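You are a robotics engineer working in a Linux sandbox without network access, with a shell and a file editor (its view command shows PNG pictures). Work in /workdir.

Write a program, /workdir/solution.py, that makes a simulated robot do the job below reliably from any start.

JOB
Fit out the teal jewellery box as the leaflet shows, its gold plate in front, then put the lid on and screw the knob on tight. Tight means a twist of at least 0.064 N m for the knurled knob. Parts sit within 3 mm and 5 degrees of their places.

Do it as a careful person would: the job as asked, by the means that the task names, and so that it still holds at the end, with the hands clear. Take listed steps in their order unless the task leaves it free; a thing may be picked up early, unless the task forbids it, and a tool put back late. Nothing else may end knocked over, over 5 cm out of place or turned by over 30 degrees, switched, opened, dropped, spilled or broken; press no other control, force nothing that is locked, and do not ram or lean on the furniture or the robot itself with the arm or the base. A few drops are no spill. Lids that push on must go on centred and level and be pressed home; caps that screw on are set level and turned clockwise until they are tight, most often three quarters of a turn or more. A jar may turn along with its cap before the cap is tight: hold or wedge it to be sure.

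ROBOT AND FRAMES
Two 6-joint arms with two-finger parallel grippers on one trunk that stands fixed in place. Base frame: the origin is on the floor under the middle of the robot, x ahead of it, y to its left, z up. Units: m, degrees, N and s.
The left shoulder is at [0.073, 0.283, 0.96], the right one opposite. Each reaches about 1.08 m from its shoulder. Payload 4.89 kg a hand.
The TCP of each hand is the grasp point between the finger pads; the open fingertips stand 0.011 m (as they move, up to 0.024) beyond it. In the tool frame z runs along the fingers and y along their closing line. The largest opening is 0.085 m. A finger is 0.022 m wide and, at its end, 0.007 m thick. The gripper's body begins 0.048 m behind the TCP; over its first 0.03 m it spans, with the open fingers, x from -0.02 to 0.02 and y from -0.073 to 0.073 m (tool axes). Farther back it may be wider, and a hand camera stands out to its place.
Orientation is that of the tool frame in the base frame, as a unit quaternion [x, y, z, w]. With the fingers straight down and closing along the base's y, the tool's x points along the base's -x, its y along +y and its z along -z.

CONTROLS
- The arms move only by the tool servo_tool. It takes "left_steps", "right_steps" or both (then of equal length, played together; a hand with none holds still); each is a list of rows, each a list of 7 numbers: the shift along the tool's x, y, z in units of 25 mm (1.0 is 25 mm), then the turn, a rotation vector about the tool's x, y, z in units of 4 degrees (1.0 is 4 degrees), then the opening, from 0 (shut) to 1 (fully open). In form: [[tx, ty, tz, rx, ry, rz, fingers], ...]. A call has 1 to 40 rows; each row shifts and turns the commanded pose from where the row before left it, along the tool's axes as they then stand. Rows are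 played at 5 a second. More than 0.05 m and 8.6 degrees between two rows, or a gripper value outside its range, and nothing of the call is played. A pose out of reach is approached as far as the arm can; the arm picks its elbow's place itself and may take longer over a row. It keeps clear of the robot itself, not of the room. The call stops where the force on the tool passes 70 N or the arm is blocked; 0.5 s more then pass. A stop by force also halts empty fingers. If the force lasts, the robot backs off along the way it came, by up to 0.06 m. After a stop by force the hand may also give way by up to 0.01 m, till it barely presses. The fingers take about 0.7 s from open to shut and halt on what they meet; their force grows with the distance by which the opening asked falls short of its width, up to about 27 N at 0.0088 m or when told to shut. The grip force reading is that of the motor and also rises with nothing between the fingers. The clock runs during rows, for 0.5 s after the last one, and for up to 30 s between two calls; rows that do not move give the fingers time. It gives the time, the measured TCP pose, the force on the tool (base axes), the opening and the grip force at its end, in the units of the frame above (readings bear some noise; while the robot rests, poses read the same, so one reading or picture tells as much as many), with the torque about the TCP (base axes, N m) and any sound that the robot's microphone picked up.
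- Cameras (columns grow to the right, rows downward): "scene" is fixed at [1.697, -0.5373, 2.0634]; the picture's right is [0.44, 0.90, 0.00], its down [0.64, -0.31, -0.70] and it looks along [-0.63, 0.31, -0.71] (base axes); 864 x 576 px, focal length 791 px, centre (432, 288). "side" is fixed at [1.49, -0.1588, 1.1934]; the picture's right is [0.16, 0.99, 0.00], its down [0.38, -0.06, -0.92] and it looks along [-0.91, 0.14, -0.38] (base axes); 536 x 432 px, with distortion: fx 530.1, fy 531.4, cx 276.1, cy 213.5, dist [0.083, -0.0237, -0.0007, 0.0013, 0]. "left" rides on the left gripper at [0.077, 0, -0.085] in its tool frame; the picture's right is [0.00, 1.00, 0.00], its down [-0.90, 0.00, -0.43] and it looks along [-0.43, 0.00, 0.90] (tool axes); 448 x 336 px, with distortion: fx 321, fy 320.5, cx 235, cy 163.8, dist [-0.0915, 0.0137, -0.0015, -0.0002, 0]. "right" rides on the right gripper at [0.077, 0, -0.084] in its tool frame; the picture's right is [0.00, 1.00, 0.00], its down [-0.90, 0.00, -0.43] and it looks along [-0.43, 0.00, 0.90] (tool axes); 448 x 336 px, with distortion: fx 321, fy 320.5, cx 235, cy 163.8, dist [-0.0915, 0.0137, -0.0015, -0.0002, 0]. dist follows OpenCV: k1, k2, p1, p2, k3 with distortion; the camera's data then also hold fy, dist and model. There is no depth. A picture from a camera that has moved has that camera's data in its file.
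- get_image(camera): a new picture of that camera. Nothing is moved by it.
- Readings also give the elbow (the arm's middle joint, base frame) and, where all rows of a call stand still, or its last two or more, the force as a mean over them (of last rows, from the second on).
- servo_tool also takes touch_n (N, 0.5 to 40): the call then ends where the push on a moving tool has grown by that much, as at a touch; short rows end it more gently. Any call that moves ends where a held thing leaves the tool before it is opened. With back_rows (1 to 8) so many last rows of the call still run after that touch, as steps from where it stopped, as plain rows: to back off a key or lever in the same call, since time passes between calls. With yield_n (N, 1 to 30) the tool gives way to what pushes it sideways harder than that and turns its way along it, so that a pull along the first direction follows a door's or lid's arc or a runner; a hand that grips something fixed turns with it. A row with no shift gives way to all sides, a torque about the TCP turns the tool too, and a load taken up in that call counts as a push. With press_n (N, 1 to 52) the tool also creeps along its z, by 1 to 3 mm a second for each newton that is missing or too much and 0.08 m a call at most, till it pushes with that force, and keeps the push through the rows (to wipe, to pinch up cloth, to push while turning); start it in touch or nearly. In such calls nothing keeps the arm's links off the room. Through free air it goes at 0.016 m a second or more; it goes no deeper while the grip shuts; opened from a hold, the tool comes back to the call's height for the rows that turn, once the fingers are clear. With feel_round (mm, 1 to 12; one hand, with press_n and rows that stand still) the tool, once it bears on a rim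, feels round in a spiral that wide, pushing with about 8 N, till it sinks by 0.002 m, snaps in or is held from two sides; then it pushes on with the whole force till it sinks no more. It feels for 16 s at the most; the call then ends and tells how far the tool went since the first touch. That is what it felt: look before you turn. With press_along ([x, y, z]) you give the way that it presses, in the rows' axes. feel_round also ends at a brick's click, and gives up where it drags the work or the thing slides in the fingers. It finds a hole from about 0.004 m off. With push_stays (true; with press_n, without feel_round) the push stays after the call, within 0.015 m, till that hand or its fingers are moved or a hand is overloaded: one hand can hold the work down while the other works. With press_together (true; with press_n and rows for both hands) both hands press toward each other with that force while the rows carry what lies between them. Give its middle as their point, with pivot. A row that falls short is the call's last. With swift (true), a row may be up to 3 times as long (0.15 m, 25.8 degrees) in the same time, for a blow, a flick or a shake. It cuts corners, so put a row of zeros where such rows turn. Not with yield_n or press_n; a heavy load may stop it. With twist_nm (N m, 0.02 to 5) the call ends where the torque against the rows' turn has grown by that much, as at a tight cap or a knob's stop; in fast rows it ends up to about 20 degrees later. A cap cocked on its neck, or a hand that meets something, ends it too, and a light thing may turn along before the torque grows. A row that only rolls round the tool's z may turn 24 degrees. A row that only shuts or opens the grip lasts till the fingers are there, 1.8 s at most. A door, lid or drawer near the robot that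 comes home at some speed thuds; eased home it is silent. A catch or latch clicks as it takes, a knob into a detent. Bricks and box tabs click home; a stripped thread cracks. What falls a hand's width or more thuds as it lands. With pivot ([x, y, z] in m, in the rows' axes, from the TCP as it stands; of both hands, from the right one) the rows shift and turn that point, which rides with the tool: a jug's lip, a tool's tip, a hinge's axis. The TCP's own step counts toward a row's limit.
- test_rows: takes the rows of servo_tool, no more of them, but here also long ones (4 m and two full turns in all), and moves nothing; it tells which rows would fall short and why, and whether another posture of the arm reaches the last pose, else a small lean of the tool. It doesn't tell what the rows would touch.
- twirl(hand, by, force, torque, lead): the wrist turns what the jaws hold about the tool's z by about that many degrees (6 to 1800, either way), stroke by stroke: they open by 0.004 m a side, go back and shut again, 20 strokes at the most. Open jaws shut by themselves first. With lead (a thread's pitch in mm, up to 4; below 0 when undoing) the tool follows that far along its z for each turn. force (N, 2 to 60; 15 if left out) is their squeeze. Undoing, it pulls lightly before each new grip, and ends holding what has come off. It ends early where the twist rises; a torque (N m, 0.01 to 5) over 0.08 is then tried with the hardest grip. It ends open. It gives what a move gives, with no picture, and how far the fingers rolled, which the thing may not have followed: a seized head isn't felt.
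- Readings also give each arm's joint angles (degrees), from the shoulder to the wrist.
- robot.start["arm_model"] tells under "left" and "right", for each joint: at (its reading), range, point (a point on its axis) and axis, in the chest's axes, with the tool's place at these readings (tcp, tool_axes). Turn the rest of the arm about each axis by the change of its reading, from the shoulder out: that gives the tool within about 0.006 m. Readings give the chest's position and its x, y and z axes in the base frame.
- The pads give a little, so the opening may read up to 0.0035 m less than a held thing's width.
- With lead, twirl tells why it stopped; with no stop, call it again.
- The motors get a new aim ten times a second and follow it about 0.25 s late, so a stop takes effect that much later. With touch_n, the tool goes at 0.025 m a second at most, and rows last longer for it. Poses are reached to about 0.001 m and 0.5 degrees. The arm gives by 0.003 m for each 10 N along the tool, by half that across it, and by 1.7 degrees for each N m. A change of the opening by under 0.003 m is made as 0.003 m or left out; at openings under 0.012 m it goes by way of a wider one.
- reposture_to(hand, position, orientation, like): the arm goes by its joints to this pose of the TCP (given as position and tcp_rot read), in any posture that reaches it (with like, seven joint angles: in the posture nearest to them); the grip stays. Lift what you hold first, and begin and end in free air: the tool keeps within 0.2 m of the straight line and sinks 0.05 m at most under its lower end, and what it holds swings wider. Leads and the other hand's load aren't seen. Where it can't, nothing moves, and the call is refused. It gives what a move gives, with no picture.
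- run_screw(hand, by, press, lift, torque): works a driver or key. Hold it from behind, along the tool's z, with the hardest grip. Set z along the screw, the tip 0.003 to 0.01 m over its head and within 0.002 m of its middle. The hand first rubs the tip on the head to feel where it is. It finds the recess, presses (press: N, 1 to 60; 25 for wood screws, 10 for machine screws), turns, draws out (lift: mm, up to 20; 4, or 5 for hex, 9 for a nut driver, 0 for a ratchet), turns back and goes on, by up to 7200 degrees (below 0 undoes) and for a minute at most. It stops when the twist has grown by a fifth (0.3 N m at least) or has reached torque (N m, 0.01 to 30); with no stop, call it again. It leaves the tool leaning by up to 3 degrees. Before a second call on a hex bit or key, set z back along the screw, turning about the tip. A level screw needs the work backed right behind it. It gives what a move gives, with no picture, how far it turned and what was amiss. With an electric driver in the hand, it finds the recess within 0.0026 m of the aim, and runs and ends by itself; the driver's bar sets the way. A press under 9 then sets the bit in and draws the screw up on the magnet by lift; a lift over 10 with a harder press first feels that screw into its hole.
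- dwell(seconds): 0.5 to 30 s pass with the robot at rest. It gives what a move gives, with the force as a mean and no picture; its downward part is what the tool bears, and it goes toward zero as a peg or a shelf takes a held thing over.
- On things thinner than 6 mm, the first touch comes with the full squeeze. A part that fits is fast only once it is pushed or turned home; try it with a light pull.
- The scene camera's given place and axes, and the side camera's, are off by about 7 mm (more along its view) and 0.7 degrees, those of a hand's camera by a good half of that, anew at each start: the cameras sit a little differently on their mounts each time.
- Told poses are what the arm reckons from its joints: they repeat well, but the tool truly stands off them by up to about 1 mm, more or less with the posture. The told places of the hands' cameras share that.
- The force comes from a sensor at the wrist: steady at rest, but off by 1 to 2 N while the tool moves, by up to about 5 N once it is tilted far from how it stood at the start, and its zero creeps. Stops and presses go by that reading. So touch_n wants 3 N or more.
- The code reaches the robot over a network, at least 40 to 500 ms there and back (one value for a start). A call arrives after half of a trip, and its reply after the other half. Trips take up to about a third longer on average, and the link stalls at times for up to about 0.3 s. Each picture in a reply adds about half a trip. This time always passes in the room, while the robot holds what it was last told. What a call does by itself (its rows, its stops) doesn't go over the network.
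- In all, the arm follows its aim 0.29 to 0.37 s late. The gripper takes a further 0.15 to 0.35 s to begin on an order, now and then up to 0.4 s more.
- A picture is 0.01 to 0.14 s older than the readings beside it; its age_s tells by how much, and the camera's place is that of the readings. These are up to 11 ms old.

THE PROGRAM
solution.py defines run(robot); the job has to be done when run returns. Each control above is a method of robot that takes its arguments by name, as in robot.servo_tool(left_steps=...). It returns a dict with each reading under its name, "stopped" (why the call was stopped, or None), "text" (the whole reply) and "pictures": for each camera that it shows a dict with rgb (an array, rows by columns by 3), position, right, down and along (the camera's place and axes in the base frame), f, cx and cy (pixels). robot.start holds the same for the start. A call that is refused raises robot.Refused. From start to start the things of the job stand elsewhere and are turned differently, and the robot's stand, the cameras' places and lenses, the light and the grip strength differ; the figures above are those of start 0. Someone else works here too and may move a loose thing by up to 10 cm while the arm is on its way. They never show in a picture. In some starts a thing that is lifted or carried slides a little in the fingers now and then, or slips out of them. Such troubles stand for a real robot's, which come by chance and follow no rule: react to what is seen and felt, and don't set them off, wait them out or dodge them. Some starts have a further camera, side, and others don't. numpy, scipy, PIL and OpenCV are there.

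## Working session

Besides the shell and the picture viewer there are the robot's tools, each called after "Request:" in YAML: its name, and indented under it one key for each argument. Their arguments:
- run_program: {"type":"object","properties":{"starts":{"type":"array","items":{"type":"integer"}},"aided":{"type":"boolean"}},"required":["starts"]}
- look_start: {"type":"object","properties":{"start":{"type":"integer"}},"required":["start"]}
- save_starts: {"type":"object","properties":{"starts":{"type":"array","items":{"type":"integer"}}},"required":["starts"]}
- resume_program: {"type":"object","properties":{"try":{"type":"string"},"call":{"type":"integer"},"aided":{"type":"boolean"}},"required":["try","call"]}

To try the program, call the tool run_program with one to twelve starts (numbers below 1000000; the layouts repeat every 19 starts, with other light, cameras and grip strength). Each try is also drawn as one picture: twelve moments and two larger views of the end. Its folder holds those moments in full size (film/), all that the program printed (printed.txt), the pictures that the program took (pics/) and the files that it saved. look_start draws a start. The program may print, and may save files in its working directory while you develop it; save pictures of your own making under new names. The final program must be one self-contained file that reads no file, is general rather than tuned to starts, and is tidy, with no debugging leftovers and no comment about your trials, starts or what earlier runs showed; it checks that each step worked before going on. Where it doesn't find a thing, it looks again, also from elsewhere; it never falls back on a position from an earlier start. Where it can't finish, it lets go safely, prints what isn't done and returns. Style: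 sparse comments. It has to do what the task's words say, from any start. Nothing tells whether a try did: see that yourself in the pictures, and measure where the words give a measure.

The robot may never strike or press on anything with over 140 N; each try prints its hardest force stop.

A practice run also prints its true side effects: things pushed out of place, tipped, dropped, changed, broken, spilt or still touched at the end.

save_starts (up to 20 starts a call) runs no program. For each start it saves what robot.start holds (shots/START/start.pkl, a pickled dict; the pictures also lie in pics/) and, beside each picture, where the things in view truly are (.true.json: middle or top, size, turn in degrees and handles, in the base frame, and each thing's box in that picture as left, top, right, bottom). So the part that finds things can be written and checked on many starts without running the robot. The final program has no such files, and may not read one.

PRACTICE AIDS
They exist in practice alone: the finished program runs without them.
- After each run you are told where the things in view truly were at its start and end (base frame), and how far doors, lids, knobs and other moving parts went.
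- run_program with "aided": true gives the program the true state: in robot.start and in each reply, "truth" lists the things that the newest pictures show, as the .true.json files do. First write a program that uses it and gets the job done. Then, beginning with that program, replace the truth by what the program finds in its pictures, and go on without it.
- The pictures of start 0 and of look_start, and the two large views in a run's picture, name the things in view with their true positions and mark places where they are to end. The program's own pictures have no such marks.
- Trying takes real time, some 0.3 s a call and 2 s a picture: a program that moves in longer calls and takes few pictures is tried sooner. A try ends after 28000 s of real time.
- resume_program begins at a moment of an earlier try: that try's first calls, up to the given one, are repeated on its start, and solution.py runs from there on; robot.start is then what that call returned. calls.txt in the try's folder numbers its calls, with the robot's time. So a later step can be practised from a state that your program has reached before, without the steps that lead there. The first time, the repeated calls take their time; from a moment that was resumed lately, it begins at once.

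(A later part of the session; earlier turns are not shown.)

View /workdir/tmp/a.png

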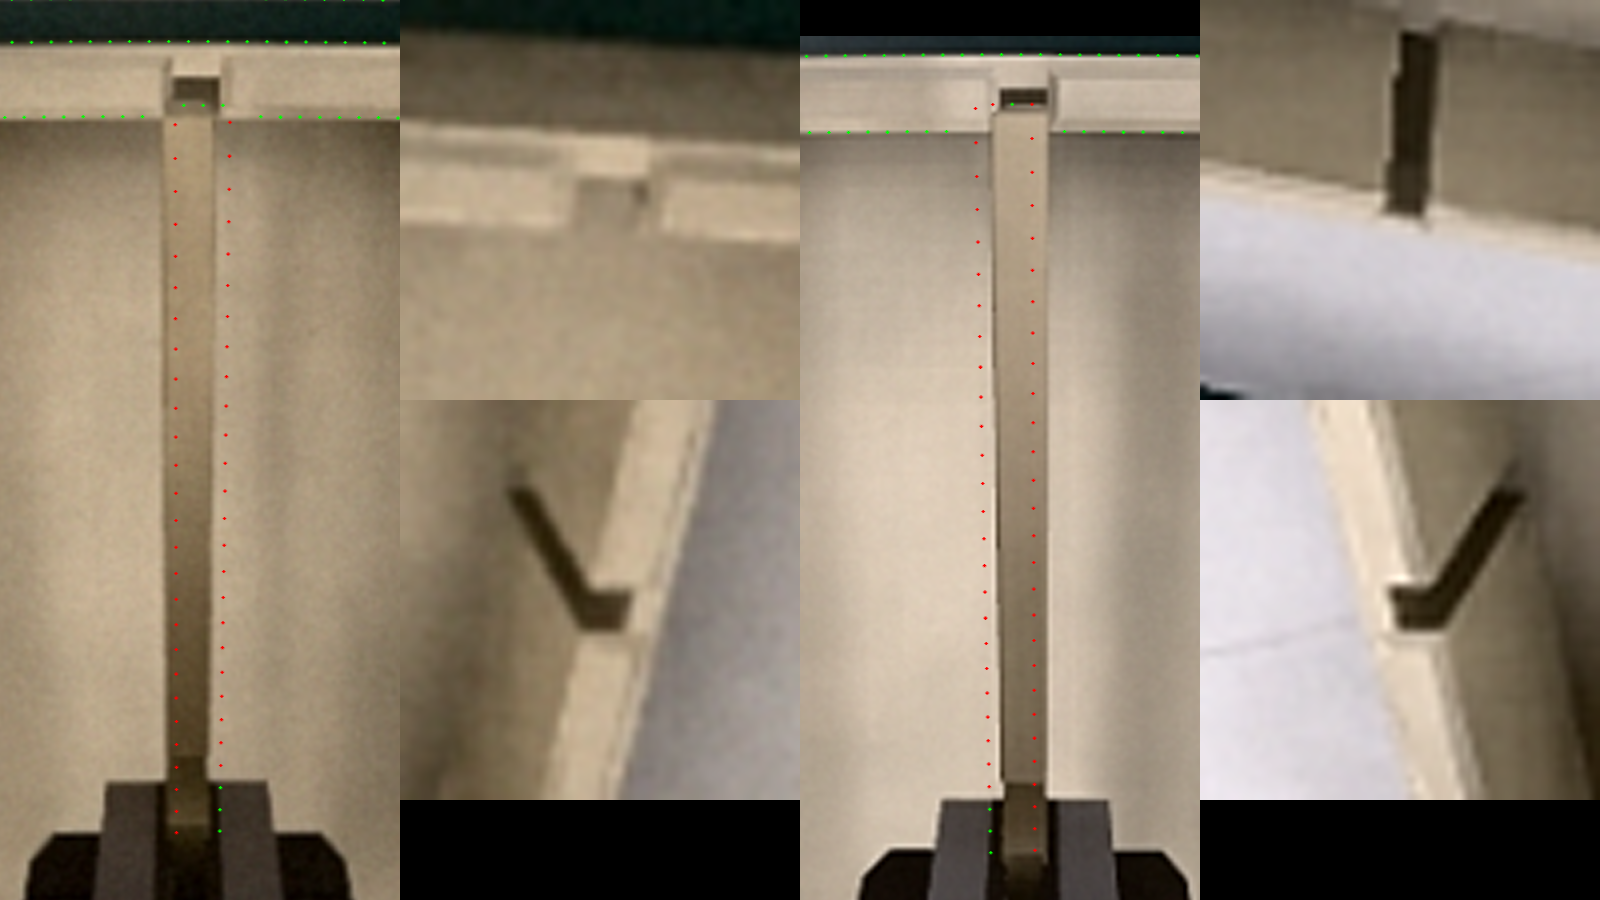

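```bash
cd /workdir; sed -n '/===== earring pad 0/,/===== earring pad 5/p' runs/022_start13/dev.txt | grep -vE "^#.*(servo)" | sed 's/-0\.0\b/0/g' | cut -c1-150 | grep -vE "pic right" ; grep -B3 -m2 "stopped on its way" runs/022_start13/dev.txt | cut -c1-330; grep -B2 "refit box" runs/022_start13/dev.txt | grep -E "pic|refit" | tail -8 | cut -c1-80; ls runs/022_start13/pics | tail -3
```

```text
===== earring pad 0 (480.2 76.9 739.2 | 0.0 0.0 112.3)
   plan right 1824 12 8 (0, '(0.0 0.0 32.9 | 180.0 0.0 180.0)', 0, '(715.4 163.8 743.2 | 0.0 0.0 91.9)')
   refit earring pad (-0.1 -0.1 0.0 | 0.0 0.0 -0.2) 0.94 0.9
      T earring pad 1 [0.481, 0.076, 0.826] 22.0 tilt 0 in right [ 1. -0. 14.]
      T earring pad 1 [0.705, 0.161, 0.806] 2.0 tilt 0 in right [-0. -0. 13.]
   refit box (1.3 -1.3 0.0 | 0.0 0.0 -0.2) 0.32 None
MISHAP the box is not where it was
===== earring pad 1 (704.7 160.8 786.1 | -0.2 0.0 91.8)
   plan right 72 1 6 (0.0, '(-0.3 0.0 32.8 | 180.0 0.0 180.0)', 0, '(460.0 40.0 738.2 | 0.0 0.0 0.0)')
      T earring pad 1 [0.545, 0.06, 0.777] -90.0 tilt 0 in right [ 1.  1. 14.]
      T earring pad 1 [0.545, 0.06, 0.758] -90.0 tilt 0 in right [ 1.  1. 33.]
   follow box (-3.3 1.0 0.0 | 0.0 0.0 -0.1) 0.93
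   locate earring pad [0.546 0.059 0.758] 0.94 (544.8 60.1 739.0 | 0.8 0.5 90.1)
   plan right 1824 107 112 (50, '(-0.2 0.0 52.4 | 180.0 -20.0 180.0)', 20, '(705.8 163.1 743.2 | 0.0 0.0 -178.2)')
   refit earring pad (0.1 -0.1 0.0 | 0.0 0.0 -0.1) 0.9 0.93
      T earring pad 1 [0.545, 0.06, 0.826] -90.0 tilt 0 in right [-11.   0.  31.]
      T earring pad 1 [0.689, 0.158, 0.806] 1.0 tilt 0 in right [-11.  -1.  31.]
   refit box (-0.7 -0.7 0.0 | 0.0 0.0 -0.4) 0.07 1.0
MISHAP the box is not where it was
===== earring pad 2 (688.3 157.4 785.6 | 0.0 0.0 -178.5)
   plan right 72 1 16 (0.0, '(-0.3 0.0 53.2 | 180.0 -20.0 180.0)', 20, '(440.0 20.0 738.2 | 0.0 0.0 0.0)')
      T teal jewellery box 1 [0.664, 0.137, 0.756] 2.0 tilt 0 
      T long divider 1 [0.664, 0.138, 0.758] -178.0 tilt 0 
      T ring pad 2 [0.61, 0.109, 0.763] 2.0 tilt 0 
      T earring pad 1 [0.587, 0.06, 0.793] 180.0 tilt 10 in right [-9.  2. 27.]
      T earring pad 1 [0.587, 0.038, 0.765] 179.0 tilt 90 in right [-18. -20.  53.]
   follow box (0.2 0.8 0.0 | 0.0 0.0 -0.2) 0.95
   locate earring pad [0.588 0.058 0.758] 0.96 (586.8 56.8 764.4 | -178.5 -89.5 -92.5)
   plan right 288 61 90 (0, '(7.2 0 35.2 | 180.0 38.0 0)', 52, '(696.4 161.0 743.2 | 0.0 0.0 -88.4)')
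   refit earring pad (1.7 -0.1 0.1 | 0.3 -0.9 0.1) 0.94 1.0
      T earring pad 1 [0.587, 0.038, 0.832] 179.0 tilt 90 in right [ 4.  0. 18.]
      T earring pad 1 [0.675, 0.16, 0.804] 1.0 tilt 4 in right [ 1. -0. 20.]
   refit box (0.0 0.0 0.0 | 0.0 0.0 0.0) 0.0 None
MISHAP the box is not where it was
===== earring pad 3 (675.0 156.3 785.5 | -0.2 0.3 -88.6)
   plan right 120 1 43 (0.0, '(7.8 0 35.1 | 180.0 38.0 0)', 38, '(400.0 0.0 738.2 | 0.0 0.0 0.0)')
      T earring pad 1 [0.646, 0.082, 0.799] 90.0 tilt 4 in right [-5. -1. 14.]
      T earring pad 1 [0.646, 0.08, 0.798] 90.0 tilt 13 in right [-4.  1. 15.]
      T short divider 2 [0.692, 0.139, 0.758] -88.0 tilt 0 in right [ 51. -58.  19.]
      T ring pad 1 [0.607, 0.164, 0.763] -178.0 tilt 0 
      T earring pad 1 [0.652, 0.081, 0.799] 89.0 tilt 22 in right [-6. -0. 11.]
      T watch pillow 1 [0.665, 0.112, 0.763] 2.0 tilt 1 in right [ 46. -33.  54.]
      T earring pad 1 [0.642, 0.038, 0.765] 70.0 tilt 90 
MISHAP the right arm was stopped on its way
===== earring pad 4 (650.5 81.5 772.2 | 1.1 -0.2 0.2)
MISHAP the right arm was stopped on its way
===== earring pad 5 (650.5 81.5 772.2 | 1.1 -0.2 0.2)
#436 t=1014.1 r servo n=31  [0.6616, 0.0793, 0.8333] F [-0.5, -0.7, -0.9] M [0.09, 0.04, -0.04] w 0.0851 0.0 right hand out of reach, approached as far as the arm can: row 2 (row 2: joint 3 at its end (1 is at the shoulder); short by 0.01 m and 0.0 degrees)
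      T watch pillow 1 [0.665, 0.112, 0.763] 2.0 tilt 1 in right [ 46. -33.  54.]
      T earring pad 1 [0.642, 0.038, 0.765] 70.0 tilt 90 
MISHAP the right arm was stopped on its way
===== earring pad 4 (650.5 81.5 772.2 | 1.1 -0.2 0.2)
#437 t=1015.6 r servo n=6  [0.6626, 0.0786, 0.8363] F [-0.8, -0.5, -0.4] M [0.06, -0.01, -0.03] w 0.0851 0.1 right hand out of reach, approached as far as the arm can: row 2 (row 2: joint 3 at its end (1 is at the shoulder); short by 0.01 m and 0.0 degrees)
#438 t=1017.3 r servo n=30  [0.6615, 0.0789, 0.8447] F [-0.1, -0.8, -0.7] M [0.1, 0.08, -0.03] w 0.0851 0.0 right hand out of reach, approached as far as the arm can: row 3 (row 3: joint 3 at its end (1 is at the shoulder); short by 0.005 m and 5.0 degrees)
MISHAP the right arm was stopped on its way
#377 pic right
   refit box (3.9 -1.0 0.0 | 0.0 0.0 -0.3) 0.8 1.0
#385 pic right
   refit box (1.3 -1.3 0.0 | 0.0 0.0 -0.2) 0.32 None
#408 pic right
   refit box (-0.7 -0.7 0.0 | 0.0 0.0 -0.4) 0.07 1.0
#432 pic right
   refit box (0.0 0.0 0.0 | 0.0 0.0 0.0) 0.0 None
639_right.png
641_right.json
641_right.png
```

```bash
cd /workdir && ls && cat build.sh && wc -l src/* && cat src/a_core.py src/b_models.py
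```

```text
__pycache__
build.sh
hold
pics
runs
shots
solution.py
src
src_v1
start0
tmp
#!/bin/bash
cd /workdir
cat src/*.py > solution.py
if [ "$1" != final ]; then cat tmp/hook.py >> solution.py; for f in "$@"; do cat tmp/$f.py >> solution.py; done; fi
python3 -m py_compile solution.py
   76 src/a_core.py
  156 src/b_models.py
  530 src/c_vision.py
  218 src/d_arm.py
  231 src/e_job.py
  456 src/f_job.py
 1667 total
"""Fits out the teal jewellery box, puts its lid on and screws the knob tight."""
import functools
import itertools

import cv2
import numpy as np
from scipy import ndimage
from scipy.spatial import ConvexHull
from scipy.spatial.transform import Rotation

MM = 0.001
UP = np.array([0.0, 0.0, 1.0])
DOWN = np.diag([-1.0, 1.0, -1.0])


# ---------------------------------------------------------------- poses

def pose(p=(0, 0, 0), R=None):
    T = np.eye(4)
    T[:3, 3] = p
    if R is not None:
        T[:3, :3] = R
    return T


def rot(vec):
    return cv2.Rodrigues(np.asarray(vec, float))[0]


def rot_vec(R):
    return Rotation.from_matrix(R).as_rotvec()


def rx(deg):
    return rot([np.radians(deg), 0, 0])


def ry(deg):
    return rot([0, np.radians(deg), 0])


def rz(deg):
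    return rot([0, 0, np.radians(deg)])


def inv(T):
    return pose(-T[:3, :3].T @ T[:3, 3], T[:3, :3].T)


def apply(T, points):
    return np.asarray(points) @ T[:3, :3].T + T[:3, 3]


def nudge(T, step):
    """T shifted and turned in its own axes."""
    return T @ pose(step[:3], rot(step[3:]))


def raised(T, dz):
    return pose((0, 0, dz)) @ T


def yaw_of(T):
    return np.degrees(np.arctan2(T[1, 0], T[0, 0]))


def wrap(deg, period=360):
    return (deg + period / 2) % period - period / 2


def gap(A, B):
    """Distance and angle (degrees) between two poses."""
    D = inv(A) @ B
    return np.linalg.norm(D[:3, 3]), np.degrees(np.linalg.norm(rot_vec(D[:3, :3])))


# ---------------------------------------------------------------- the things, in mm about the middle of each foot

class Part:
    """A convex piece whose outline shows as a step in one colour channel, except behind other pieces."""

    def __init__(self, points, channel=None, contrast=0.2, behind=(), facing=None):
        self.points = np.asarray(points, float) * MM
        self.channel, self.contrast, self.behind, self.facing = channel, contrast, behind, facing


class Kind:
    """`core` are points that show `colour`; the thing looks the same after a turn by `period`."""

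    def __init__(self, name, size, period, colour, core, model, blocks=None):
        self.name, self.period, self.colour, self.model = name, period, colour, model
        self.size = np.array(size, float) * MM
        self.core = np.array(core, float) * MM
        self.corners = np.array(block(size[0], size[1], 0, size[2])) * MM
        self.blocks = bounds(blocks or [self.corners / MM])
        self.middle = UP * self.size[2] / 2
        self.skin = skin(np.vstack([part.points for part in model]))


def skin(points, spacing=8 * MM):
    """Evenly spread points on the convex hull of these."""
    faces = points[ConvexHull(points).simplices]
    weights = np.array([(i, j, 24 - i - j) for i in range(25) for j in range(25 - i)]) / 24
    dense = np.vstack([faces.reshape(-1, 3), (weights @ faces).reshape(-1, 3)])
    return dense[np.unique(np.round(dense / (spacing, spacing, spacing / 2) + 0.01), axis=0, return_index=True)[1]]


def block(length, width, low, high, x=0.0, y=0.0):
    return [(x + i * length / 2, y + j * width / 2, z)
            for i in (-1, 1) for j in (-1, 1) for z in sorted({low, high})]


def bounds(blocks):
    return np.array([(np.min(points, 0), np.max(points, 0)) for points in blocks]) * MM


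def drum(radius, low, high):
    turn = np.linspace(0, 2 * np.pi, 32, endpoint=False)
    return [(radius * np.cos(a), radius * np.sin(a), z) for a in turn for z in sorted({low, high})]


def grid(xs, ys, zs):
    return list(itertools.product(xs, ys, zs))


def walls(length, width, thick, low, high):
    return [piece for side in (-1, 1) for piece in (block(thick, width, low, high, x=side * (length - thick) / 2),
                                                    block(length, thick, low, high, y=side * (width - thick) / 2))]


def ring_pad_model():
    arc = np.linspace(0, np.pi, 9)
    pieces = [block(49, 49.6, 3, 30) + block(46, 46, 0, 0)]
    pieces += [[(x, y + 8 * np.cos(a), 30 + 7.2 * np.sin(a)) for x in (-24.5, 24.5) for a in arc]
               for y in (-16.8, 0, 16.8)]
    return [Part(piece, "pink", 0.25, [(j, 0.5) for j in range(4) if j != i]) for i, piece in enumerate(pieces)]


def pillow_model():
    turn = np.linspace(0, 2 * np.pi, 40, endpoint=False)
    across, up = (np.sign(v) * np.abs(v) ** 0.56 for v in (np.cos(turn), np.sin(turn)))
    return [Part([(end * x, (25 - less) * a, 18.5 + (18.9 - less) * b) for end in (-1, 1)
                  for x, less in ((24.8, 3.8), (20.8, 0)) for a, b in zip(across, up)], "grey", 0.15)]


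def divider(name, length, notches, notch_span):
    ends = (-length / 2, length / 2)
    model = [Part(grid(ends, [2 * side], (0, 26)), "any", 0.1, facing=(0, side, 0)) for side in (-1, 1)]
    model += [Part(grid(ends, (-2, 2), [13 + 13 * side]), "any", 0.1, facing=(0, 0, side)) for side in (-1, 1)]
    kind = Kind(name, (length, 4, 26), 180, "cream", grid(np.linspace(-0.43, 0.43, 8) * length, [0], (5, 21)), model)
    kind.ends = [Part(grid(ends, (-2, 2), [26]), "any", 0.1)]
    kind.notches = [Part(grid((x - 2.2, x + 2.2), [2 * side], notch_span), "any", 0.2, facing=(0, side, 0))
                    for x in notches for side in (-1, 1)]
    return kind


GROOVES, GROOVE_FLOOR = (-37, 0, 37), 8

BOX = Kind("box", (187, 131, 32), 180, "cream", grid((-60, 0, 60), (-58, 58), [32]), [
    Part(block(187, 131, 0, 19.2), "dark", behind=[(1, 2)]),
    Part(block(178.2, 122.1, 19.2, 31.9), "cream"),
    Part(block(163.9, 108, 32, 32), "dark", 0.1)],
    [block(187, 131, 0, 5)] + walls(187, 131, 11.5, 5, 19.2) + walls(178, 122, 7, 19.2, 32))
LID = Kind("lid", (187, 131, 33), 180, "teal", grid((-65, -40, 40, 65), (-35, 0, 35), [33]), [
    Part(block(186.3, 130.4, 0, 32.8), "dark"),
    Part(block(162.8, 107.6, 33, 33), "gold"),
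    Part(block(158.6, 103.6, 33, 33), "plain")],
    [block(187, 131, 0, 33), block(20, 20, 33, 47)])
RACK = Kind("divider rack", (130, 102, 18), 360, "brown", grid((-45, 0, 45), (-22, -15, 15, 22), [18]), [
    Part(block(129.7, 101.8, 0, 18), "dark", behind=[(1, 2)]),
    Part(block(170, 4, 8, 34, y=37))],
    [block(130, 102, 0, 8)] + [block(130, w, 8, 18, y=s * y) for s in (-1, 1) for w, y in ((31, 18.5), (11, 45.5))])
LONG_DIVIDER = divider("long divider", 170, (-27.75, 27.75), (13, 25))
SHORT_DIVIDER = divider("short divider", 106, [0], (1, 13))
PAD_CORE = grid((-15, 0, 15), (-15, 0, 15), (9, 30))
RING_PAD = Kind("ring pad", (50, 50, 37), 180, "pink", PAD_CORE, ring_pad_model())
PILLOW = Kind("watch pillow", (50, 50, 37), 180, "grey", PAD_CORE, pillow_model())
EARRING_PAD = Kind("earring pad", (50, 50, 37), 90, "blue", PAD_CORE, [
    Part(block(49.5, 49.5, 3, 35.5) + block(47, 47, 0, 37), "blue", 0.25)])
KNOB = Kind("knob", (24.5, 24.5, 18), 1, "gold", grid((-6, 0, 6), (-6, 0, 6), (8, 14)), [
    Part(drum(12, 5.7, 17.8), "gold", 0.25, [(1, 0.5)]),
    Part(drum(8.5, 0, 5.7), "gold", 0.25, [(0, 0.5)])])
DIVIDERS = (LONG_DIVIDER, SHORT_DIVIDER)
PADS = (RING_PAD, PILLOW, EARRING_PAD)

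PLATE = np.array(grid((-12, -6, 0, 6, 12), [-66], (8, 10, 12))) * MM
RIM, FLOOR, LEDGE, BOSS_TOP = 32 * MM, 5 * MM, 19.2 * MM, 42 * MM
CELL = 55.5 * MM
TABLE_GUESS = 0.74


class Solid:
    """Blocks, each given by its lowest and highest corner, at a pose."""

    def __init__(self, blocks, T):
        self.blocks, self.pose = blocks, T

    @property
    def corners(self):
        return apply(self.pose, [corner for low, high in self.blocks for corner in grid(*zip(low, high))])

    def distance(self, points):
        local = apply(inv(self.pose), points)[..., None, :]
        outside = np.maximum(self.blocks[:, 0] - local, local - self.blocks[:, 1])
        return (np.linalg.norm(np.maximum(outside, 0), axis=-1) + np.minimum(outside.max(-1), 0)).min(-1)

    def hides(self, eye, points):
        origin = apply(inv(self.pose), eye)
        rays = apply(inv(self.pose), points) - origin + 1e-9
        limit = 1 - 6 * MM / np.linalg.norm(rays, axis=-1)
        hit = np.zeros(len(rays), bool)
        for low, high in self.blocks:
            a, b = (low - 1.2 * MM - origin) / rays, (high + 1.2 * MM - origin) / rays
            enter, leave = np.minimum(a, b).max(1), np.maximum(a, b).min(1)
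            hit |= (enter < np.minimum(leave, limit)) & (leave > 0)
        return hit


class Thing(Solid):
    def __init__(self, kind, T):
        super().__init__(kind.blocks, T)
        self.kind = kind

    @property
    def centre(self):
        return apply(self.pose, self.kind.middle)


def clearance(solids, points):
    return np.min([solid.distance(points) for solid in solids], axis=0)
```

```bash
cd /workdir && cat src/c_vision.py
```

```text
# ---------------------------------------------------------------- pictures

CHANNELS = {
    "light": (1 / 3, 1 / 3, 1 / 3),
    "dark": (-1 / 3, -1 / 3, -1 / 3),
    "cream": (1.0, 1.0, -2.0),
    "pink": (1.0, -1.0, 0.0),
    "blue": (-1.0, 0.0, 1.0),
    "gold": (1.0, 0.0, -1.0),
    "plain": (-1.0, 0.0, 1.0),
    "grey": (-1.3, -0.3, 0.9),
}
COLOURS = {  # hue, saturation and value, as a share of the table's brightness
    "pink": ((315, 358), (0.35, 1), (0.08, 9)),
    "blue": ((205, 245), (0.4, 1), (0.08, 9)),
    "teal": ((140, 205), (0.12, 1), (0.03, 0.9)),
    "gold": ((27, 58), (0.3, 1), (0.2, 9)),
    "cream": ((28, 70), (0.08, 0.62), (0.2, 9)),
    "brown": ((5, 33), (0.3, 1), (0.06, 0.8)),
    "grey": ((0, 360), (0, 0.3), (0.08, 0.9)),
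}


class Camera:
    """What is learnt about a camera: its error on the mount and its colour cast."""

    def __init__(self):
        self.error = np.zeros(6)
        self.white = None


class View:
    def __init__(self, picture, camera, blind=()):
        self.camera = camera
        self.blind = list(blind)
        axes = np.column_stack([picture[k] for k in ("right", "down", "along")])
        self.told = pose(picture["position"], Rotation.from_matrix(axes).as_matrix())
        self.f = np.array([picture["f"], picture.get("fy", picture["f"])], float)
        self.c = np.array([picture["cx"], picture["cy"]], float)
        self.dist = np.array(picture.get("dist", np.zeros(5)), float)
        self.raw = np.asarray(picture["rgb"], np.float32)
        self.size = np.array(self.raw.shape[1::-1])
        self.balance()

    def balance(self):
        white = self.table_colour() if self.camera.white is None else self.camera.white
        self.rgb = self.raw / white.astype(np.float32)
        self._layers = {}

    def table_colour(self):
        pixels = cv2.blur(self.raw, (5, 5))[::4, ::4].reshape(-1, 3)
        level = pixels.sum(1)
        low, high = np.percentile(level, [75, 95])
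        return np.median(pixels[(level >= low) & (level <= high)], axis=0)

    @property
    def pose(self):
        return nudge(self.told, self.camera.error)

    @property
    def eye(self):
        return self.pose[:3, 3]

    def channel(self, name):
        """One of CHANNELS, or as "any" both brightness and yellowness, for edges of either sign."""
        if name not in self._layers:
            if name == "any":
                mix = np.array([(1 / 3, 1 / 3, 1 / 3), (0.6, 0.6, -1.2)], np.float32)
                self._layers[name] = np.log(self.rgb + 0.15) @ mix.T
            else:
                self._layers[name] = self.rgb @ np.array(CHANNELS[name], np.float32)
        return self._layers[name]

    def mask(self, colour):
        if (colour,) not in self._layers:
            hsv = cv2.cvtColor(cv2.GaussianBlur(self.rgb, (0, 0), 0.8), cv2.COLOR_RGB2HSV)
            low, high = np.array(COLOURS[colour]).T
            mask = ((hsv >= low) & (hsv <= high)).all(2)
            if colour == "grey":
                light = self.channel("light")
                width = int(0.085 * self.f[0] / max(self.pose[2, 3] - TABLE_GUESS, 0.1))
                around = cv2.morphologyEx(cv2.blur(light, (5, 5)), cv2.MORPH_CLOSE, np.ones((width, width)))
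                mask &= (light < 0.75 * around) & (cv2.blur(self.channel("blue"), (5, 5)) > -0.025)
            self._layers[colour,] = mask.astype(np.float32)
        return self._layers[colour,]

    def edges(self):
        """For each of twelve directions, a map of the edges that run that way."""
        if "edges" not in self._layers:
            image = cv2.GaussianBlur(self.channel("any"), (0, 0), 1.0)
            down, right = np.gradient(image, axis=(0, 1))
            across = [np.linalg.norm(down * np.cos(a) - right * np.sin(a), axis=2) for a in np.arange(12) * np.pi / 12]
            maps = [np.clip((across[k] - 2 * across[k - 6]) / 0.03, 0, 1).astype(np.float32) for k in range(12)]
            self._layers["edges"] = np.array([cv2.GaussianBlur(cv2.dilate(m, None), (0, 0), 1.0) for m in maps])
        return self._layers["edges"]

    def edge_at(self, points, headings):
        """How well an edge shows at each point, running that way; and whether the point is in the picture."""
        uv = self.project(points)
        run = self.project(points + 0.002 * headings) - uv
        turn = np.round(np.arctan2(run[..., 1], run[..., 0]) * 12 / np.pi).astype(int) % 12
        u, v = np.moveaxis(np.clip(np.round(uv), 0, self.size - 1).astype(int), -1, 0)
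        inside = self.frames(uv)
        return self.edges()[turn, v, u] * inside, inside

    def shows(self, colour, points, hidden=()):
        """For those of the points that are in sight, whether they have that colour."""
        points = points[self.sees(points, hidden)]
        return sample(self.mask(colour), self.project(points)) if len(points) else np.zeros(0)

    def flat(self, points, at=None):
        q = apply(inv(self.pose if at is None else at), points)
        return q[..., :2] / np.maximum(q[..., 2:], 0.01)

    def bend(self, xy):
        k1, k2, p1, p2, k3 = self.dist[:5]
        x, y = xy[..., 0], xy[..., 1]
        r2 = x * x + y * y
        s = np.minimum(r2, 1.5)
        k = 1 + s * (k1 + s * (k2 + s * k3))
        u = x * k + 2 * p1 * x * y + p2 * (r2 + 2 * x * x)
        v = y * k + 2 * p2 * x * y + p1 * (r2 + 2 * y * y)
        return np.stack([u, v], -1) * self.f + self.c

    def project(self, points, at=None):
        return self.bend(self.flat(points, at))

    def on_plane(self, pixels, z):
        K = np.array([[self.f[0], 0, self.c[0]], [0, self.f[1], self.c[1]], [0, 0, 1]])
        xy = cv2.undistortPoints(np.reshape(pixels, (-1, 1, 2)).astype(float), K, self.dist)[:, 0]
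        T = self.pose
        rays = np.column_stack([xy, np.ones(len(xy))]) @ T[:3, :3].T
        return T[:3, 3] + rays * ((z - T[2, 3]) / np.minimum(rays[:, 2], -0.02))[..., None]

    def hull(self, points):
        xy = self.flat(points)
        return cv2.convexHull((xy * 1000).astype(np.float32), returnPoints=False)[:, 0], xy

    def covers(self, points, xy, margin):
        """Which of the flat picture points lie within `margin` pixels of that solid's outline or in it."""
        order, corners = self.hull(points)
        if len(order) < 3:
            return np.zeros(len(xy), bool)
        a = corners[order]
        d = np.roll(a, -1, 0) - a
        out = np.column_stack([d[:, 1], -d[:, 0]]) / (np.linalg.norm(d, axis=1)[:, None] + 1e-12)
        return (xy @ out.T - (a * out).sum(1)).max(1) * self.f[0] < margin

    def frames(self, uv):
        return ((uv > 3) & (uv < self.size - 4)).all(-1)

    def sees(self, points, hidden=()):
        ok = self.frames(self.project(points))
        for solid in (*self.blind, *hidden):
            ok[ok] = ~solid.hides(self.eye, points[ok])
        return ok


def sample(image, uv):
    uv = np.asarray(uv, np.float32)
    at = uv if uv.ndim == 3 else uv[None]
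    values = cv2.remap(image, at[..., 0], at[..., 1], cv2.INTER_LINEAR, borderMode=cv2.BORDER_REPLICATE)
    return values if uv.ndim == 3 else values[0]


class Marks:
    """Points on a model's outlines, each with the picture edge found nearest to it."""

    def __init__(self, view, model, T, reach, hidden=()):
        eye = apply(inv(T), view.eye)
        parts = [part for part in model if part.channel and (
            part.facing is None or (eye - part.points[0]) @ part.facing > 0.12 * np.linalg.norm(eye))]
        outlines = [self._outline(view, part, model, T) for part in parts] + [(np.zeros((0, 3)),) * 2]
        owner = np.repeat(np.arange(len(outlines)), [len(points) for points, _ in outlines])
        points, headings = (np.concatenate(column) for column in zip(*outlines))
        keep = view.sees(apply(T, points), hidden)
        self.view, self.points, owner = view, points[keep], owner[keep]
        self.uv = view.project(apply(T, self.points))
        tangent = view.project(apply(T, self.points + 0.01 * headings[keep])) - self.uv
        tangent /= np.linalg.norm(tangent, axis=1)[:, None] + 1e-12
        self.normal = np.column_stack([tangent[:, 1], -tangent[:, 0]])
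        self.offset, self.strength = np.zeros((2, len(owner)))
        for index in np.unique(owner):
            own = owner == index
            self.offset[own], self.strength[own] = self._search(parts[index], self.uv[own], self.normal[own], reach)
        self.target = self.uv + self.normal * self.offset[:, None]

    @staticmethod
    def _outline(view, part, model, T, spacing=5.0):
        order, xy = view.hull(apply(T, part.points))
        after = np.roll(order, -1)
        lengths = np.minimum(np.linalg.norm(xy[after] - xy[order], axis=1) * view.f[0], 1500) + 1e-9
        ends = np.cumsum(lengths)
        s = np.arange(spacing / 2, ends[-1], spacing)
        side = np.searchsorted(ends, s)
        headings = part.points[after[side]] - part.points[order[side]]
        points = part.points[after[side]] - headings * ((ends[side] - s) / lengths[side])[:, None]
        keep = np.ones(len(s), bool)
        for other, margin in part.behind:
            keep &= ~view.covers(apply(T, model[other].points), view.flat(apply(T, points)), margin)
        return points[keep], headings[keep]

    def _search(self, part, uv, normal, reach):
        steps = np.arange(-reach - 3, reach + 3.01, 0.5)
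        line = uv[:, None] + normal[:, None] * steps[None, :, None]
        tangent = normal[:, None, ::-1] * (-1, 1)
        image = self.view.channel(part.channel)
        profile = np.mean([sample(image, line + tangent * k) for k in (-2, -1, 0, 1, 2)], 0)
        slope = -6 * ndimage.gaussian_filter1d(profile, 1.5, axis=1, order=1, mode="nearest")
        if slope.ndim == 3:
            slope = np.linalg.norm(slope, axis=2)
        peak = (slope >= np.roll(slope, 1, 1)) & (slope > np.roll(slope, -1, 1)) & (np.abs(steps) <= reach)
        clear = np.minimum(slope, 2 * part.contrast) if part.channel == "any" else slope
        merit = np.where(peak, np.sqrt(np.maximum(clear, 0)) * (1 - 0.5 * np.abs(steps) / reach), 0)
        best = np.clip(merit.argmax(1), 1, len(steps) - 2)
        left, top, right = (slope[np.arange(len(best)), best + k] for k in (-1, 0, 1))
        offset = steps[best] + 0.25 * (left - right) / np.minimum(left - 2 * top + right, -1e-9)
        seen = merit.max(1) > 0
        return np.where(seen, offset, 0), np.where(seen, np.clip(top / part.contrast * 1.5 - 0.5, 0, 1), 0)

    def misses(self, T, at=None):
        return ((self.view.project(apply(T, self.points), at) - self.target) * self.normal).sum(1)

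    def agreement(self, slack=1.5):
        return self.strength * np.exp(-0.5 * (self.offset / slack) ** 2)


def solve(misses, weights, start, scale, spread):
    """Robust Gauss-Newton steps; `spread` is how far each unknown is expected to lie from zero."""
    x = np.array(start, float)
    for _ in range(3):
        r = misses(x)
        J = np.column_stack([(misses(x + e * 1e-5) - r) / 1e-5 for e in np.eye(len(x))])
        w = weights / (1 + (r / scale) ** 2) / scale ** 2
        prior = 1 / np.square(spread)
        x = x - np.linalg.solve(J.T @ (J * w[:, None]) + np.diag(prior), J.T @ (w * r) + prior * x)
    return x


def fit(views, model, T, freedom, reaches=(10, 6, 4, 2.5, 2.5), hidden=()):
    """Moves T till the model's outlines lie on the pictures' edges; gives it and the share that agrees."""
    spread = np.array(freedom, float)
    free = spread > 0
    step = np.zeros(6)

    def moved(x):
        step[free] = x
        return nudge(T, step)

    x = np.zeros(free.sum())
    for reach in reaches:
        marks = [Marks(view, model, moved(x), reach, hidden) for view in views]
        weights = np.concatenate([m.strength for m in marks])
        if weights.sum() < 6:
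            return moved(x), 0.0
        x = solve(lambda y: np.concatenate([m.misses(moved(y)) for m in marks]),
                  weights / 4, x, reach / 4, spread[free])
    return moved(x), agreement(views, model, moved(x), hidden)


def agreement(views, model, T, hidden=(), slack=1.5):
    votes = np.concatenate([Marks(view, model, T, 2 * slack, hidden).agreement(slack) for view in views])
    return votes.sum() / max(len(votes), 12)


ON_TABLE = (0.02, 0.02, 0.001, 0, 0, 0.5)
ANYWHERE = (0.01, 0.01, 0.01, 0.4, 0.4, 0.4)


def pattern(view, kind, T):
    """How well grooves, studs, rosette or bore lie where T has them; None if they face away."""
    def level(channel, points):
        return sample(view.channel(channel), view.project(apply(T, np.array(points) * MM)))

    eye = apply(inv(T), view.eye)
    facing = eye[2] / np.linalg.norm(eye)
    if kind is KNOB and abs(facing) > 0.4:
        z = 18 * (facing > 0)
        bore = np.clip(3 * (1 - level("light", drum(1, z, z)).mean() / np.median(level("light", drum(5.5, z, z)))), 0, 1)
        return 1 - bore if facing > 0 else bore
    if facing < 0.4:
        return None
    if kind is RING_PAD:
        along = (-16, -8, 0, 8, 16)
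        crests = level("pink", grid(along, (-16.8, 0, 16.8), [37])).reshape(5, 3)
        grooves = level("pink", grid(along, (-10, -8.4, -6.8, 6.8, 8.4, 10), [33])).reshape(5, 2, 3).min(2)
        return np.clip(4 * (1 - np.median(2 * grooves / (crests[:, 1:] + crests[:, :-1] + 1e-3))), 0, 1)
    if kind is EARRING_PAD:
        studs, plain = level("light", block(22, 22, 37, 37)), level("light", drum(5, 37, 37))
        paler = level("gold", block(22, 22, 37, 37)) - level("gold", drum(5, 37, 37)).mean()
        return np.clip(4 * np.median(paler + np.abs(studs - plain.mean())), 0, 1)
    if kind is LID:
        return np.clip(4 * (np.median(level("gold", drum(16, 34, 34))) - np.median(level("gold", drum(32, 33, 33)))), 0, 1)
    return 1.0


def likeness(views, kind, T, hidden=()):
    """From 0 to 1: outlines, colour and pattern together."""
    colour = [view.shows(kind.colour, apply(T, kind.core), hidden) for view in views]
    seeing = [view for view, points in zip(views, colour) if len(points) >= len(kind.core) / 3]
    if not seeing:
        return 0.0
    if kind in DIVIDERS:
        marks = [min(1, 1.5 * agreement(seeing, kind.notches, T, hidden))]
    else:
        marks = [mark for mark in (pattern(view, kind, T) for view in seeing) if mark is not None] or [0.5]
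    return agreement(seeing, kind.model, T, hidden) * (0.4 + 0.6 * np.concatenate(colour).mean()) * (0.6 + 0.4 * np.mean(marks))


def in_sight(view, kind, T):
    return view.sees(apply(T, kind.corners)).mean()


def patches(views, kind, middle, span, feet, count, known=()):
    """Places with a patch of the thing's colour and size, with its foot at one of those heights."""
    cell = 3 * MM
    offsets = np.arange(-span, span, cell)
    x, y = np.meshgrid(middle[0] + offsets, middle[1] + offsets)
    half = kind.size[:2] / 2
    reach = int(np.linalg.norm(half + 0.02) / cell)
    around = np.stack(np.meshgrid(*[np.arange(-reach, reach + 1) * cell] * 2), -1)
    answers, labels = [], []
    for foot in feet:
        points = np.column_stack([x.ravel(), y.ravel(), np.full(x.size, foot + 0.6 * kind.size[2])])
        votes, seen = np.zeros((2, *x.shape), np.float32)
        for view in views:
            ok = view.sees(points)
            for twin in known:
                ok &= ~view.covers(twin.corners, view.flat(points), 2) | (twin.kind is not kind)
            seen += ok.reshape(x.shape)
            votes += ok.reshape(x.shape) * sample(view.mask(kind.colour), view.project(points).reshape(*x.shape, 2))
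        for yaw in np.arange(0, 180, 7.5) if half[0] > 0.04 else (0, 45):
            out = (np.abs(around @ rz(yaw)[:2, :2]) - half).max(-1)
            inner, band = out < -min(cell, half[1] / 2), (out > cell) & (out < 5 * cell)
            shape = (inner / inner.sum() - 0.8 * band / band.sum()).astype(np.float32)
            answers.append(cv2.filter2D(votes / np.maximum(seen, min(len(views), 2)), -1, shape))
            labels.append((foot, yaw))
    best = np.max(answers, 0)
    found = []
    while len(found) < count and best.max() > 0.25:
        at = np.unravel_index(best.argmax(), best.shape)
        foot, yaw = labels[np.argmax([answer[at] for answer in answers])]
        found.append(pose((x[at], y[at], foot), rz(yaw)))
        best[np.hypot(x - x[at], y - y[at]) < 1.7 * half[1]] = 0
    return found


def best_fit(views, kind, starts, freedom, hidden=(), wide=9 * MM):
    """Fits the thing from each of these poses; gives the likeness and the pose of the best."""
    wide = max(wide * views[0].f[0] / np.linalg.norm(views[0].eye - starts[0][:3, 3]), 5)
    reaches = (wide, wide * 0.7, wide * 0.45, min(4, wide / 2), 2.5)
    tried = [fit(views, kind.model, T, freedom, reaches, hidden)[0] for T in starts]
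    return max(((likeness(views, kind, T, hidden), T) for T in tried), key=lambda entry: entry[0])


def best_turn(views, kind, T, freedom=ON_TABLE):
    large = kind.size[0] > 0.08
    starts = [T @ pose(R=rz(turn)) for turn in range(0, kind.period, 180 if large else 30)]
    return best_fit(views, kind, starts, freedom, wide=0.018 if large else 0.009)


def detect(view, kind, table, count=4, freedom=ON_TABLE):
    """Things of that kind that stand on the table, the likeliest first."""
    places = patches([view], kind, view.on_plane(view.c, table)[0], 0.5, [table], count)
    found = [best_turn([view], kind, T, freedom) for T in places]
    found = [(score, T) for score, T in found if score > 0.3 and in_sight(view, kind, T) >= 0.5]
    return sorted(found, key=lambda entry: -entry[0])


def turned(kind, T, R):
    """T with the thing turned about its middle, in its own axes."""
    return T @ pose(kind.middle - R @ kind.middle, R)


def distinct(ranked, count, alike):
    kept = []
    for entry in ranked:
        if len(kept) < count and not any(alike(entry, other) for other in kept):
            kept.append(entry)
    return kept


def room_under(kind, T, table, known):
    """How far the thing could sink before it meets the table or a known thing."""
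    points = apply(T, kind.skin)
    sinks = np.arange(0, points[:, 2].min() - table, MM)
    met = [sink for sink in sinks if clearance(known, points - sink * UP).min() < 0]
    return min(met, default=points[:, 2].min() - table)


def colour_guesses(views, kind, spot, table, known):
    """For each patch of the thing's colour, poses on each face and the tilted ones that keep best within the patch."""
    turns = Rotation.random(3000, random_state=1).as_matrix()
    for T in patches(views, kind, spot, 0.16, table + np.arange(0, 0.06, 0.007), 3, known):
        if kind is LID:
            yield [turned(kind, T, R) for R in (np.eye(3), rx(14), rx(-14), ry(14), ry(-14))]
            continue
        points = apply(T, kind.middle) + 0.95 * (kind.skin - kind.middle) @ turns.transpose(0, 2, 1)
        inside = sum(sample(cv2.GaussianBlur(view.mask(kind.colour), (0, 0), 3), view.project(points)).mean(1)
                     for view in views)
        ranked = list(T[:3, :3].T @ turns[np.argsort(-inside)[:300]])
        tilted = [turned(kind, T, R) for R in distinct(ranked, 8, lambda A, B: np.trace(A.T @ B) > 2.7)]
        faces = [rz(yaw) @ R for R in (np.eye(3), rx(90), ry(90)) for yaw in range(0, 180, 30)]
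        level = [raised(turned(kind, T, R), 0.012) for R in faces]
        yield [raised(U, -room_under(kind, U, table, known)) for U in level[:6]]
        yield [raised(U, -room_under(kind, U, table, known)) for U in level[6:]]
        yield tilted


def free_lines(views, spot, table, known):
    """Straight edges in space that several pictures agree on and that no known thing accounts for."""
    heights = table + np.arange(0, 0.076, 0.002)
    along = np.linspace(0.05, 0.95, 8)[:, None]
    lines = []
    for view in views:
        for layer in np.moveaxis(view.channel("any"), 2, 0):
            grey = np.clip(cv2.GaussianBlur(layer, (0, 0), 0.8) * 150 + 200 - 100 * (layer.mean() > 0), 0, 255)
            found = cv2.createLineSegmentDetector().detect(grey.astype(np.uint8))[0]
            for ends in () if found is None else found.reshape(-1, 2, 2):
                a, b = view.on_plane(ends, heights[:, None]).transpose(1, 0, 2)
                if np.linalg.norm(ends[1] - ends[0]) < 28 or np.linalg.norm((a[9] + b[9]) / 2 - spot) > 0.18:
                    continue
                run = (b[None] - a[:, None])[:, :, None]
                shown = [other.edge_at(a[:, None, None] + run * along, run) for other in views if other is not view]
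                score = sum(edge.sum(-1) for edge, _ in shown) / np.maximum(sum(ok.sum(-1) for _, ok in shown), 12)
                i, j = np.unravel_index(score.argmax(), score.shape)
                if score[i, j] > 0.5 and np.median(clearance(known, a[i] + run[i, j] * along)) > 2.2 * MM:
                    lines.append((score[i, j] * np.linalg.norm(run[i, j]) ** 0.5, a[i], b[j]))
    return [line[1:] for line in sorted(lines, key=lambda line: -line[0])[:60]]


def wire_score(views, kind, poses):
    """For many poses of a divider, the share of its visible edges that show."""
    half = kind.size[0] / 2
    rows = [((x, y, z), (1, 0, 0)) for x, y, z in grid(np.linspace(-0.96, 0.96, 14) * half, (-2 * MM, 2 * MM), (0, 0.026))]
    rows += [((x, y, z), (0, 0, 1)) for x, y, z in grid((-half, half), (-2 * MM, 2 * MM), (0.005, 0.011, 0.015, 0.021))]
    points, headings = np.array(rows).transpose(1, 0, 2)
    outward = np.sign(points - kind.middle) * (np.abs(points - kind.middle) > kind.size / 2 - 0.1 * MM)
    R = np.array(poses)[:, :3, :3].transpose(0, 2, 1)
    world = points @ R + np.array(poses)[:, None, :3, 3]
    total, count = 0, 0
    for view in views:
        visible = (((view.eye - world) @ R.transpose(0, 2, 1)) * outward).max(-1) > 0.02
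        edge, inside = view.edge_at(world, headings @ R)
        total, count = total + (edge * visible).sum(1), count + (inside * visible).sum(1)
    return total / np.maximum(count, 100)


def divider_guesses(views, kind, spot, table, known):
    """Poses of the divider that have one of its long edges on a line that was seen."""
    def possible(poses):
        cores = np.array([apply(T, kind.core) for T in poses])
        free = (np.minimum(clearance(known, cores), cores[..., 2] - table) > -1.5 * MM).all(1)
        scores = wire_score(views, kind, poses) * free
        return scores.max(), poses[scores.argmax()]

    found = []
    for a, b in free_lines(views, spot, table, known):
        run = (b - a) / np.linalg.norm(b - a)
        side = np.cross(UP, run) / np.linalg.norm(np.cross(UP, run))
        line = pose((a + b) / 2, np.column_stack([run, side, np.cross(run, side)]))
        slack = max(kind.size[0] - np.linalg.norm(b - a), 0) / 2 + 5 * MM
        _, T = possible([line @ pose((x, 0, 0), rx(roll)) @ pose((0, y, 0))
                         for x, roll, y in grid((-slack, 0, slack), range(0, 360, 10), (-2 * MM, 2 * MM))])
        shift = apply(inv(line), T[:3, 3])[0]
        found.append(possible([T @ pose((x - shift, 0, 0)) for x in np.arange(-slack, slack, 2 * MM)]))
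    ranked = [T for score, T in sorted(found, key=lambda entry: -entry[0]) if score > 0.3]
    for T in distinct(ranked, 6, lambda A, B: np.linalg.norm(apply(A, kind.middle) - apply(B, kind.middle)) < 3 * MM):
        yield [T]


def plausibility(kind, T, table, known):
    """Low where the thing would be inside something, float, or stand tilted with nothing to lean on."""
    core, skin = apply(T, kind.core), apply(T, kind.skin)
    if min(clearance(known, core).min(), core[:, 2].min() - table) < -2 * MM:
        return 0.0
    level = np.abs(T[2, :3]).max() > np.cos(np.radians(7))
    leans = clearance(known, skin).min() < 4 * MM
    stands = abs(skin[:, 2].min() - table) < 3 * MM
    return 1.0 if level and (leans or stands) else 0.92 if leans else 0.7


def recognise(views, kind, spot, table, known):
    """The likeness and the pose of a thing that may lie in any way near the spot."""
    wide = 3 * MM if kind in DIVIDERS else 18 * MM if kind is LID else 9 * MM
    flips = [np.eye(3), rx(180)] + [rz(90), rz(90) @ rx(180)] * (kind in PADS)
    shakes = [turn(angle) for turn in (rx, ry, rz) for angle in (-20, 20)]

    def rated(starts):
        score, T = best_fit(views, kind, starts, ANYWHERE, known, wide)
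        if score > 0.2 and kind is not LID:
            score, T = best_fit(views, kind, [turned(kind, T, R) for R in flips], ANYWHERE, known, 3 * MM)
        return score * plausibility(kind, T, table, known), T

    guesses = (divider_guesses if kind in DIVIDERS else colour_guesses)(views, kind, spot, table, known)
    best = max(map(rated, guesses), key=lambda entry: entry[0], default=(0.0, None))
    for _ in range(3):
        if 0.2 < best[0] < 0.75:
            best = max(best, rated([turned(kind, best[1], R) for R in shakes]), key=lambda entry: entry[0])
    return best


def calibrate(views, camera, T):
    """Finds the camera's error on its mount and the box's pose together, from pictures of the box."""
    spread = np.array([4 * MM, 4 * MM, 10 * MM, 0.01, 0.01, 0.01, 0.02, 0.02, 0.03, 0.1])

    def box(x):
        return nudge(T, [*x[6:9], 0, 0, x[9]])

    x = np.concatenate([camera.error, np.zeros(4)])
    for reach in (14, 10, 8, 6, 4, 3, 2.5, 2):
        marks = [Marks(view, BOX.model, box(x), reach) for view in views]
        x = solve(lambda y: np.concatenate([m.misses(box(y), nudge(m.view.told, y[:6])) for m in marks]),
                  np.concatenate([m.strength for m in marks]) / 4, x, reach / 4, spread)
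        camera.error = x[:6]
    return box(x), agreement(views, BOX.model, box(x))


def plate_in_front(views, T, hidden):
    """Above 0 if the gold plate is on the box's -y side, below 0 if on the other, None if neither is in sight."""
    votes = []
    for view, side in itertools.product(views, (1, -1)):
        points = apply(T, PLATE * (1, side, 1))
        sight = view.eye - points.mean(0)
        facing = -side * T[:3, 1] @ sight / np.linalg.norm(sight)
        if facing * view.f[0] / np.linalg.norm(sight) > 200:
            votes += list(side * (2 * view.shows("gold", points, hidden) - 1))
    return np.mean(votes) if len(votes) >= 10 else None
```

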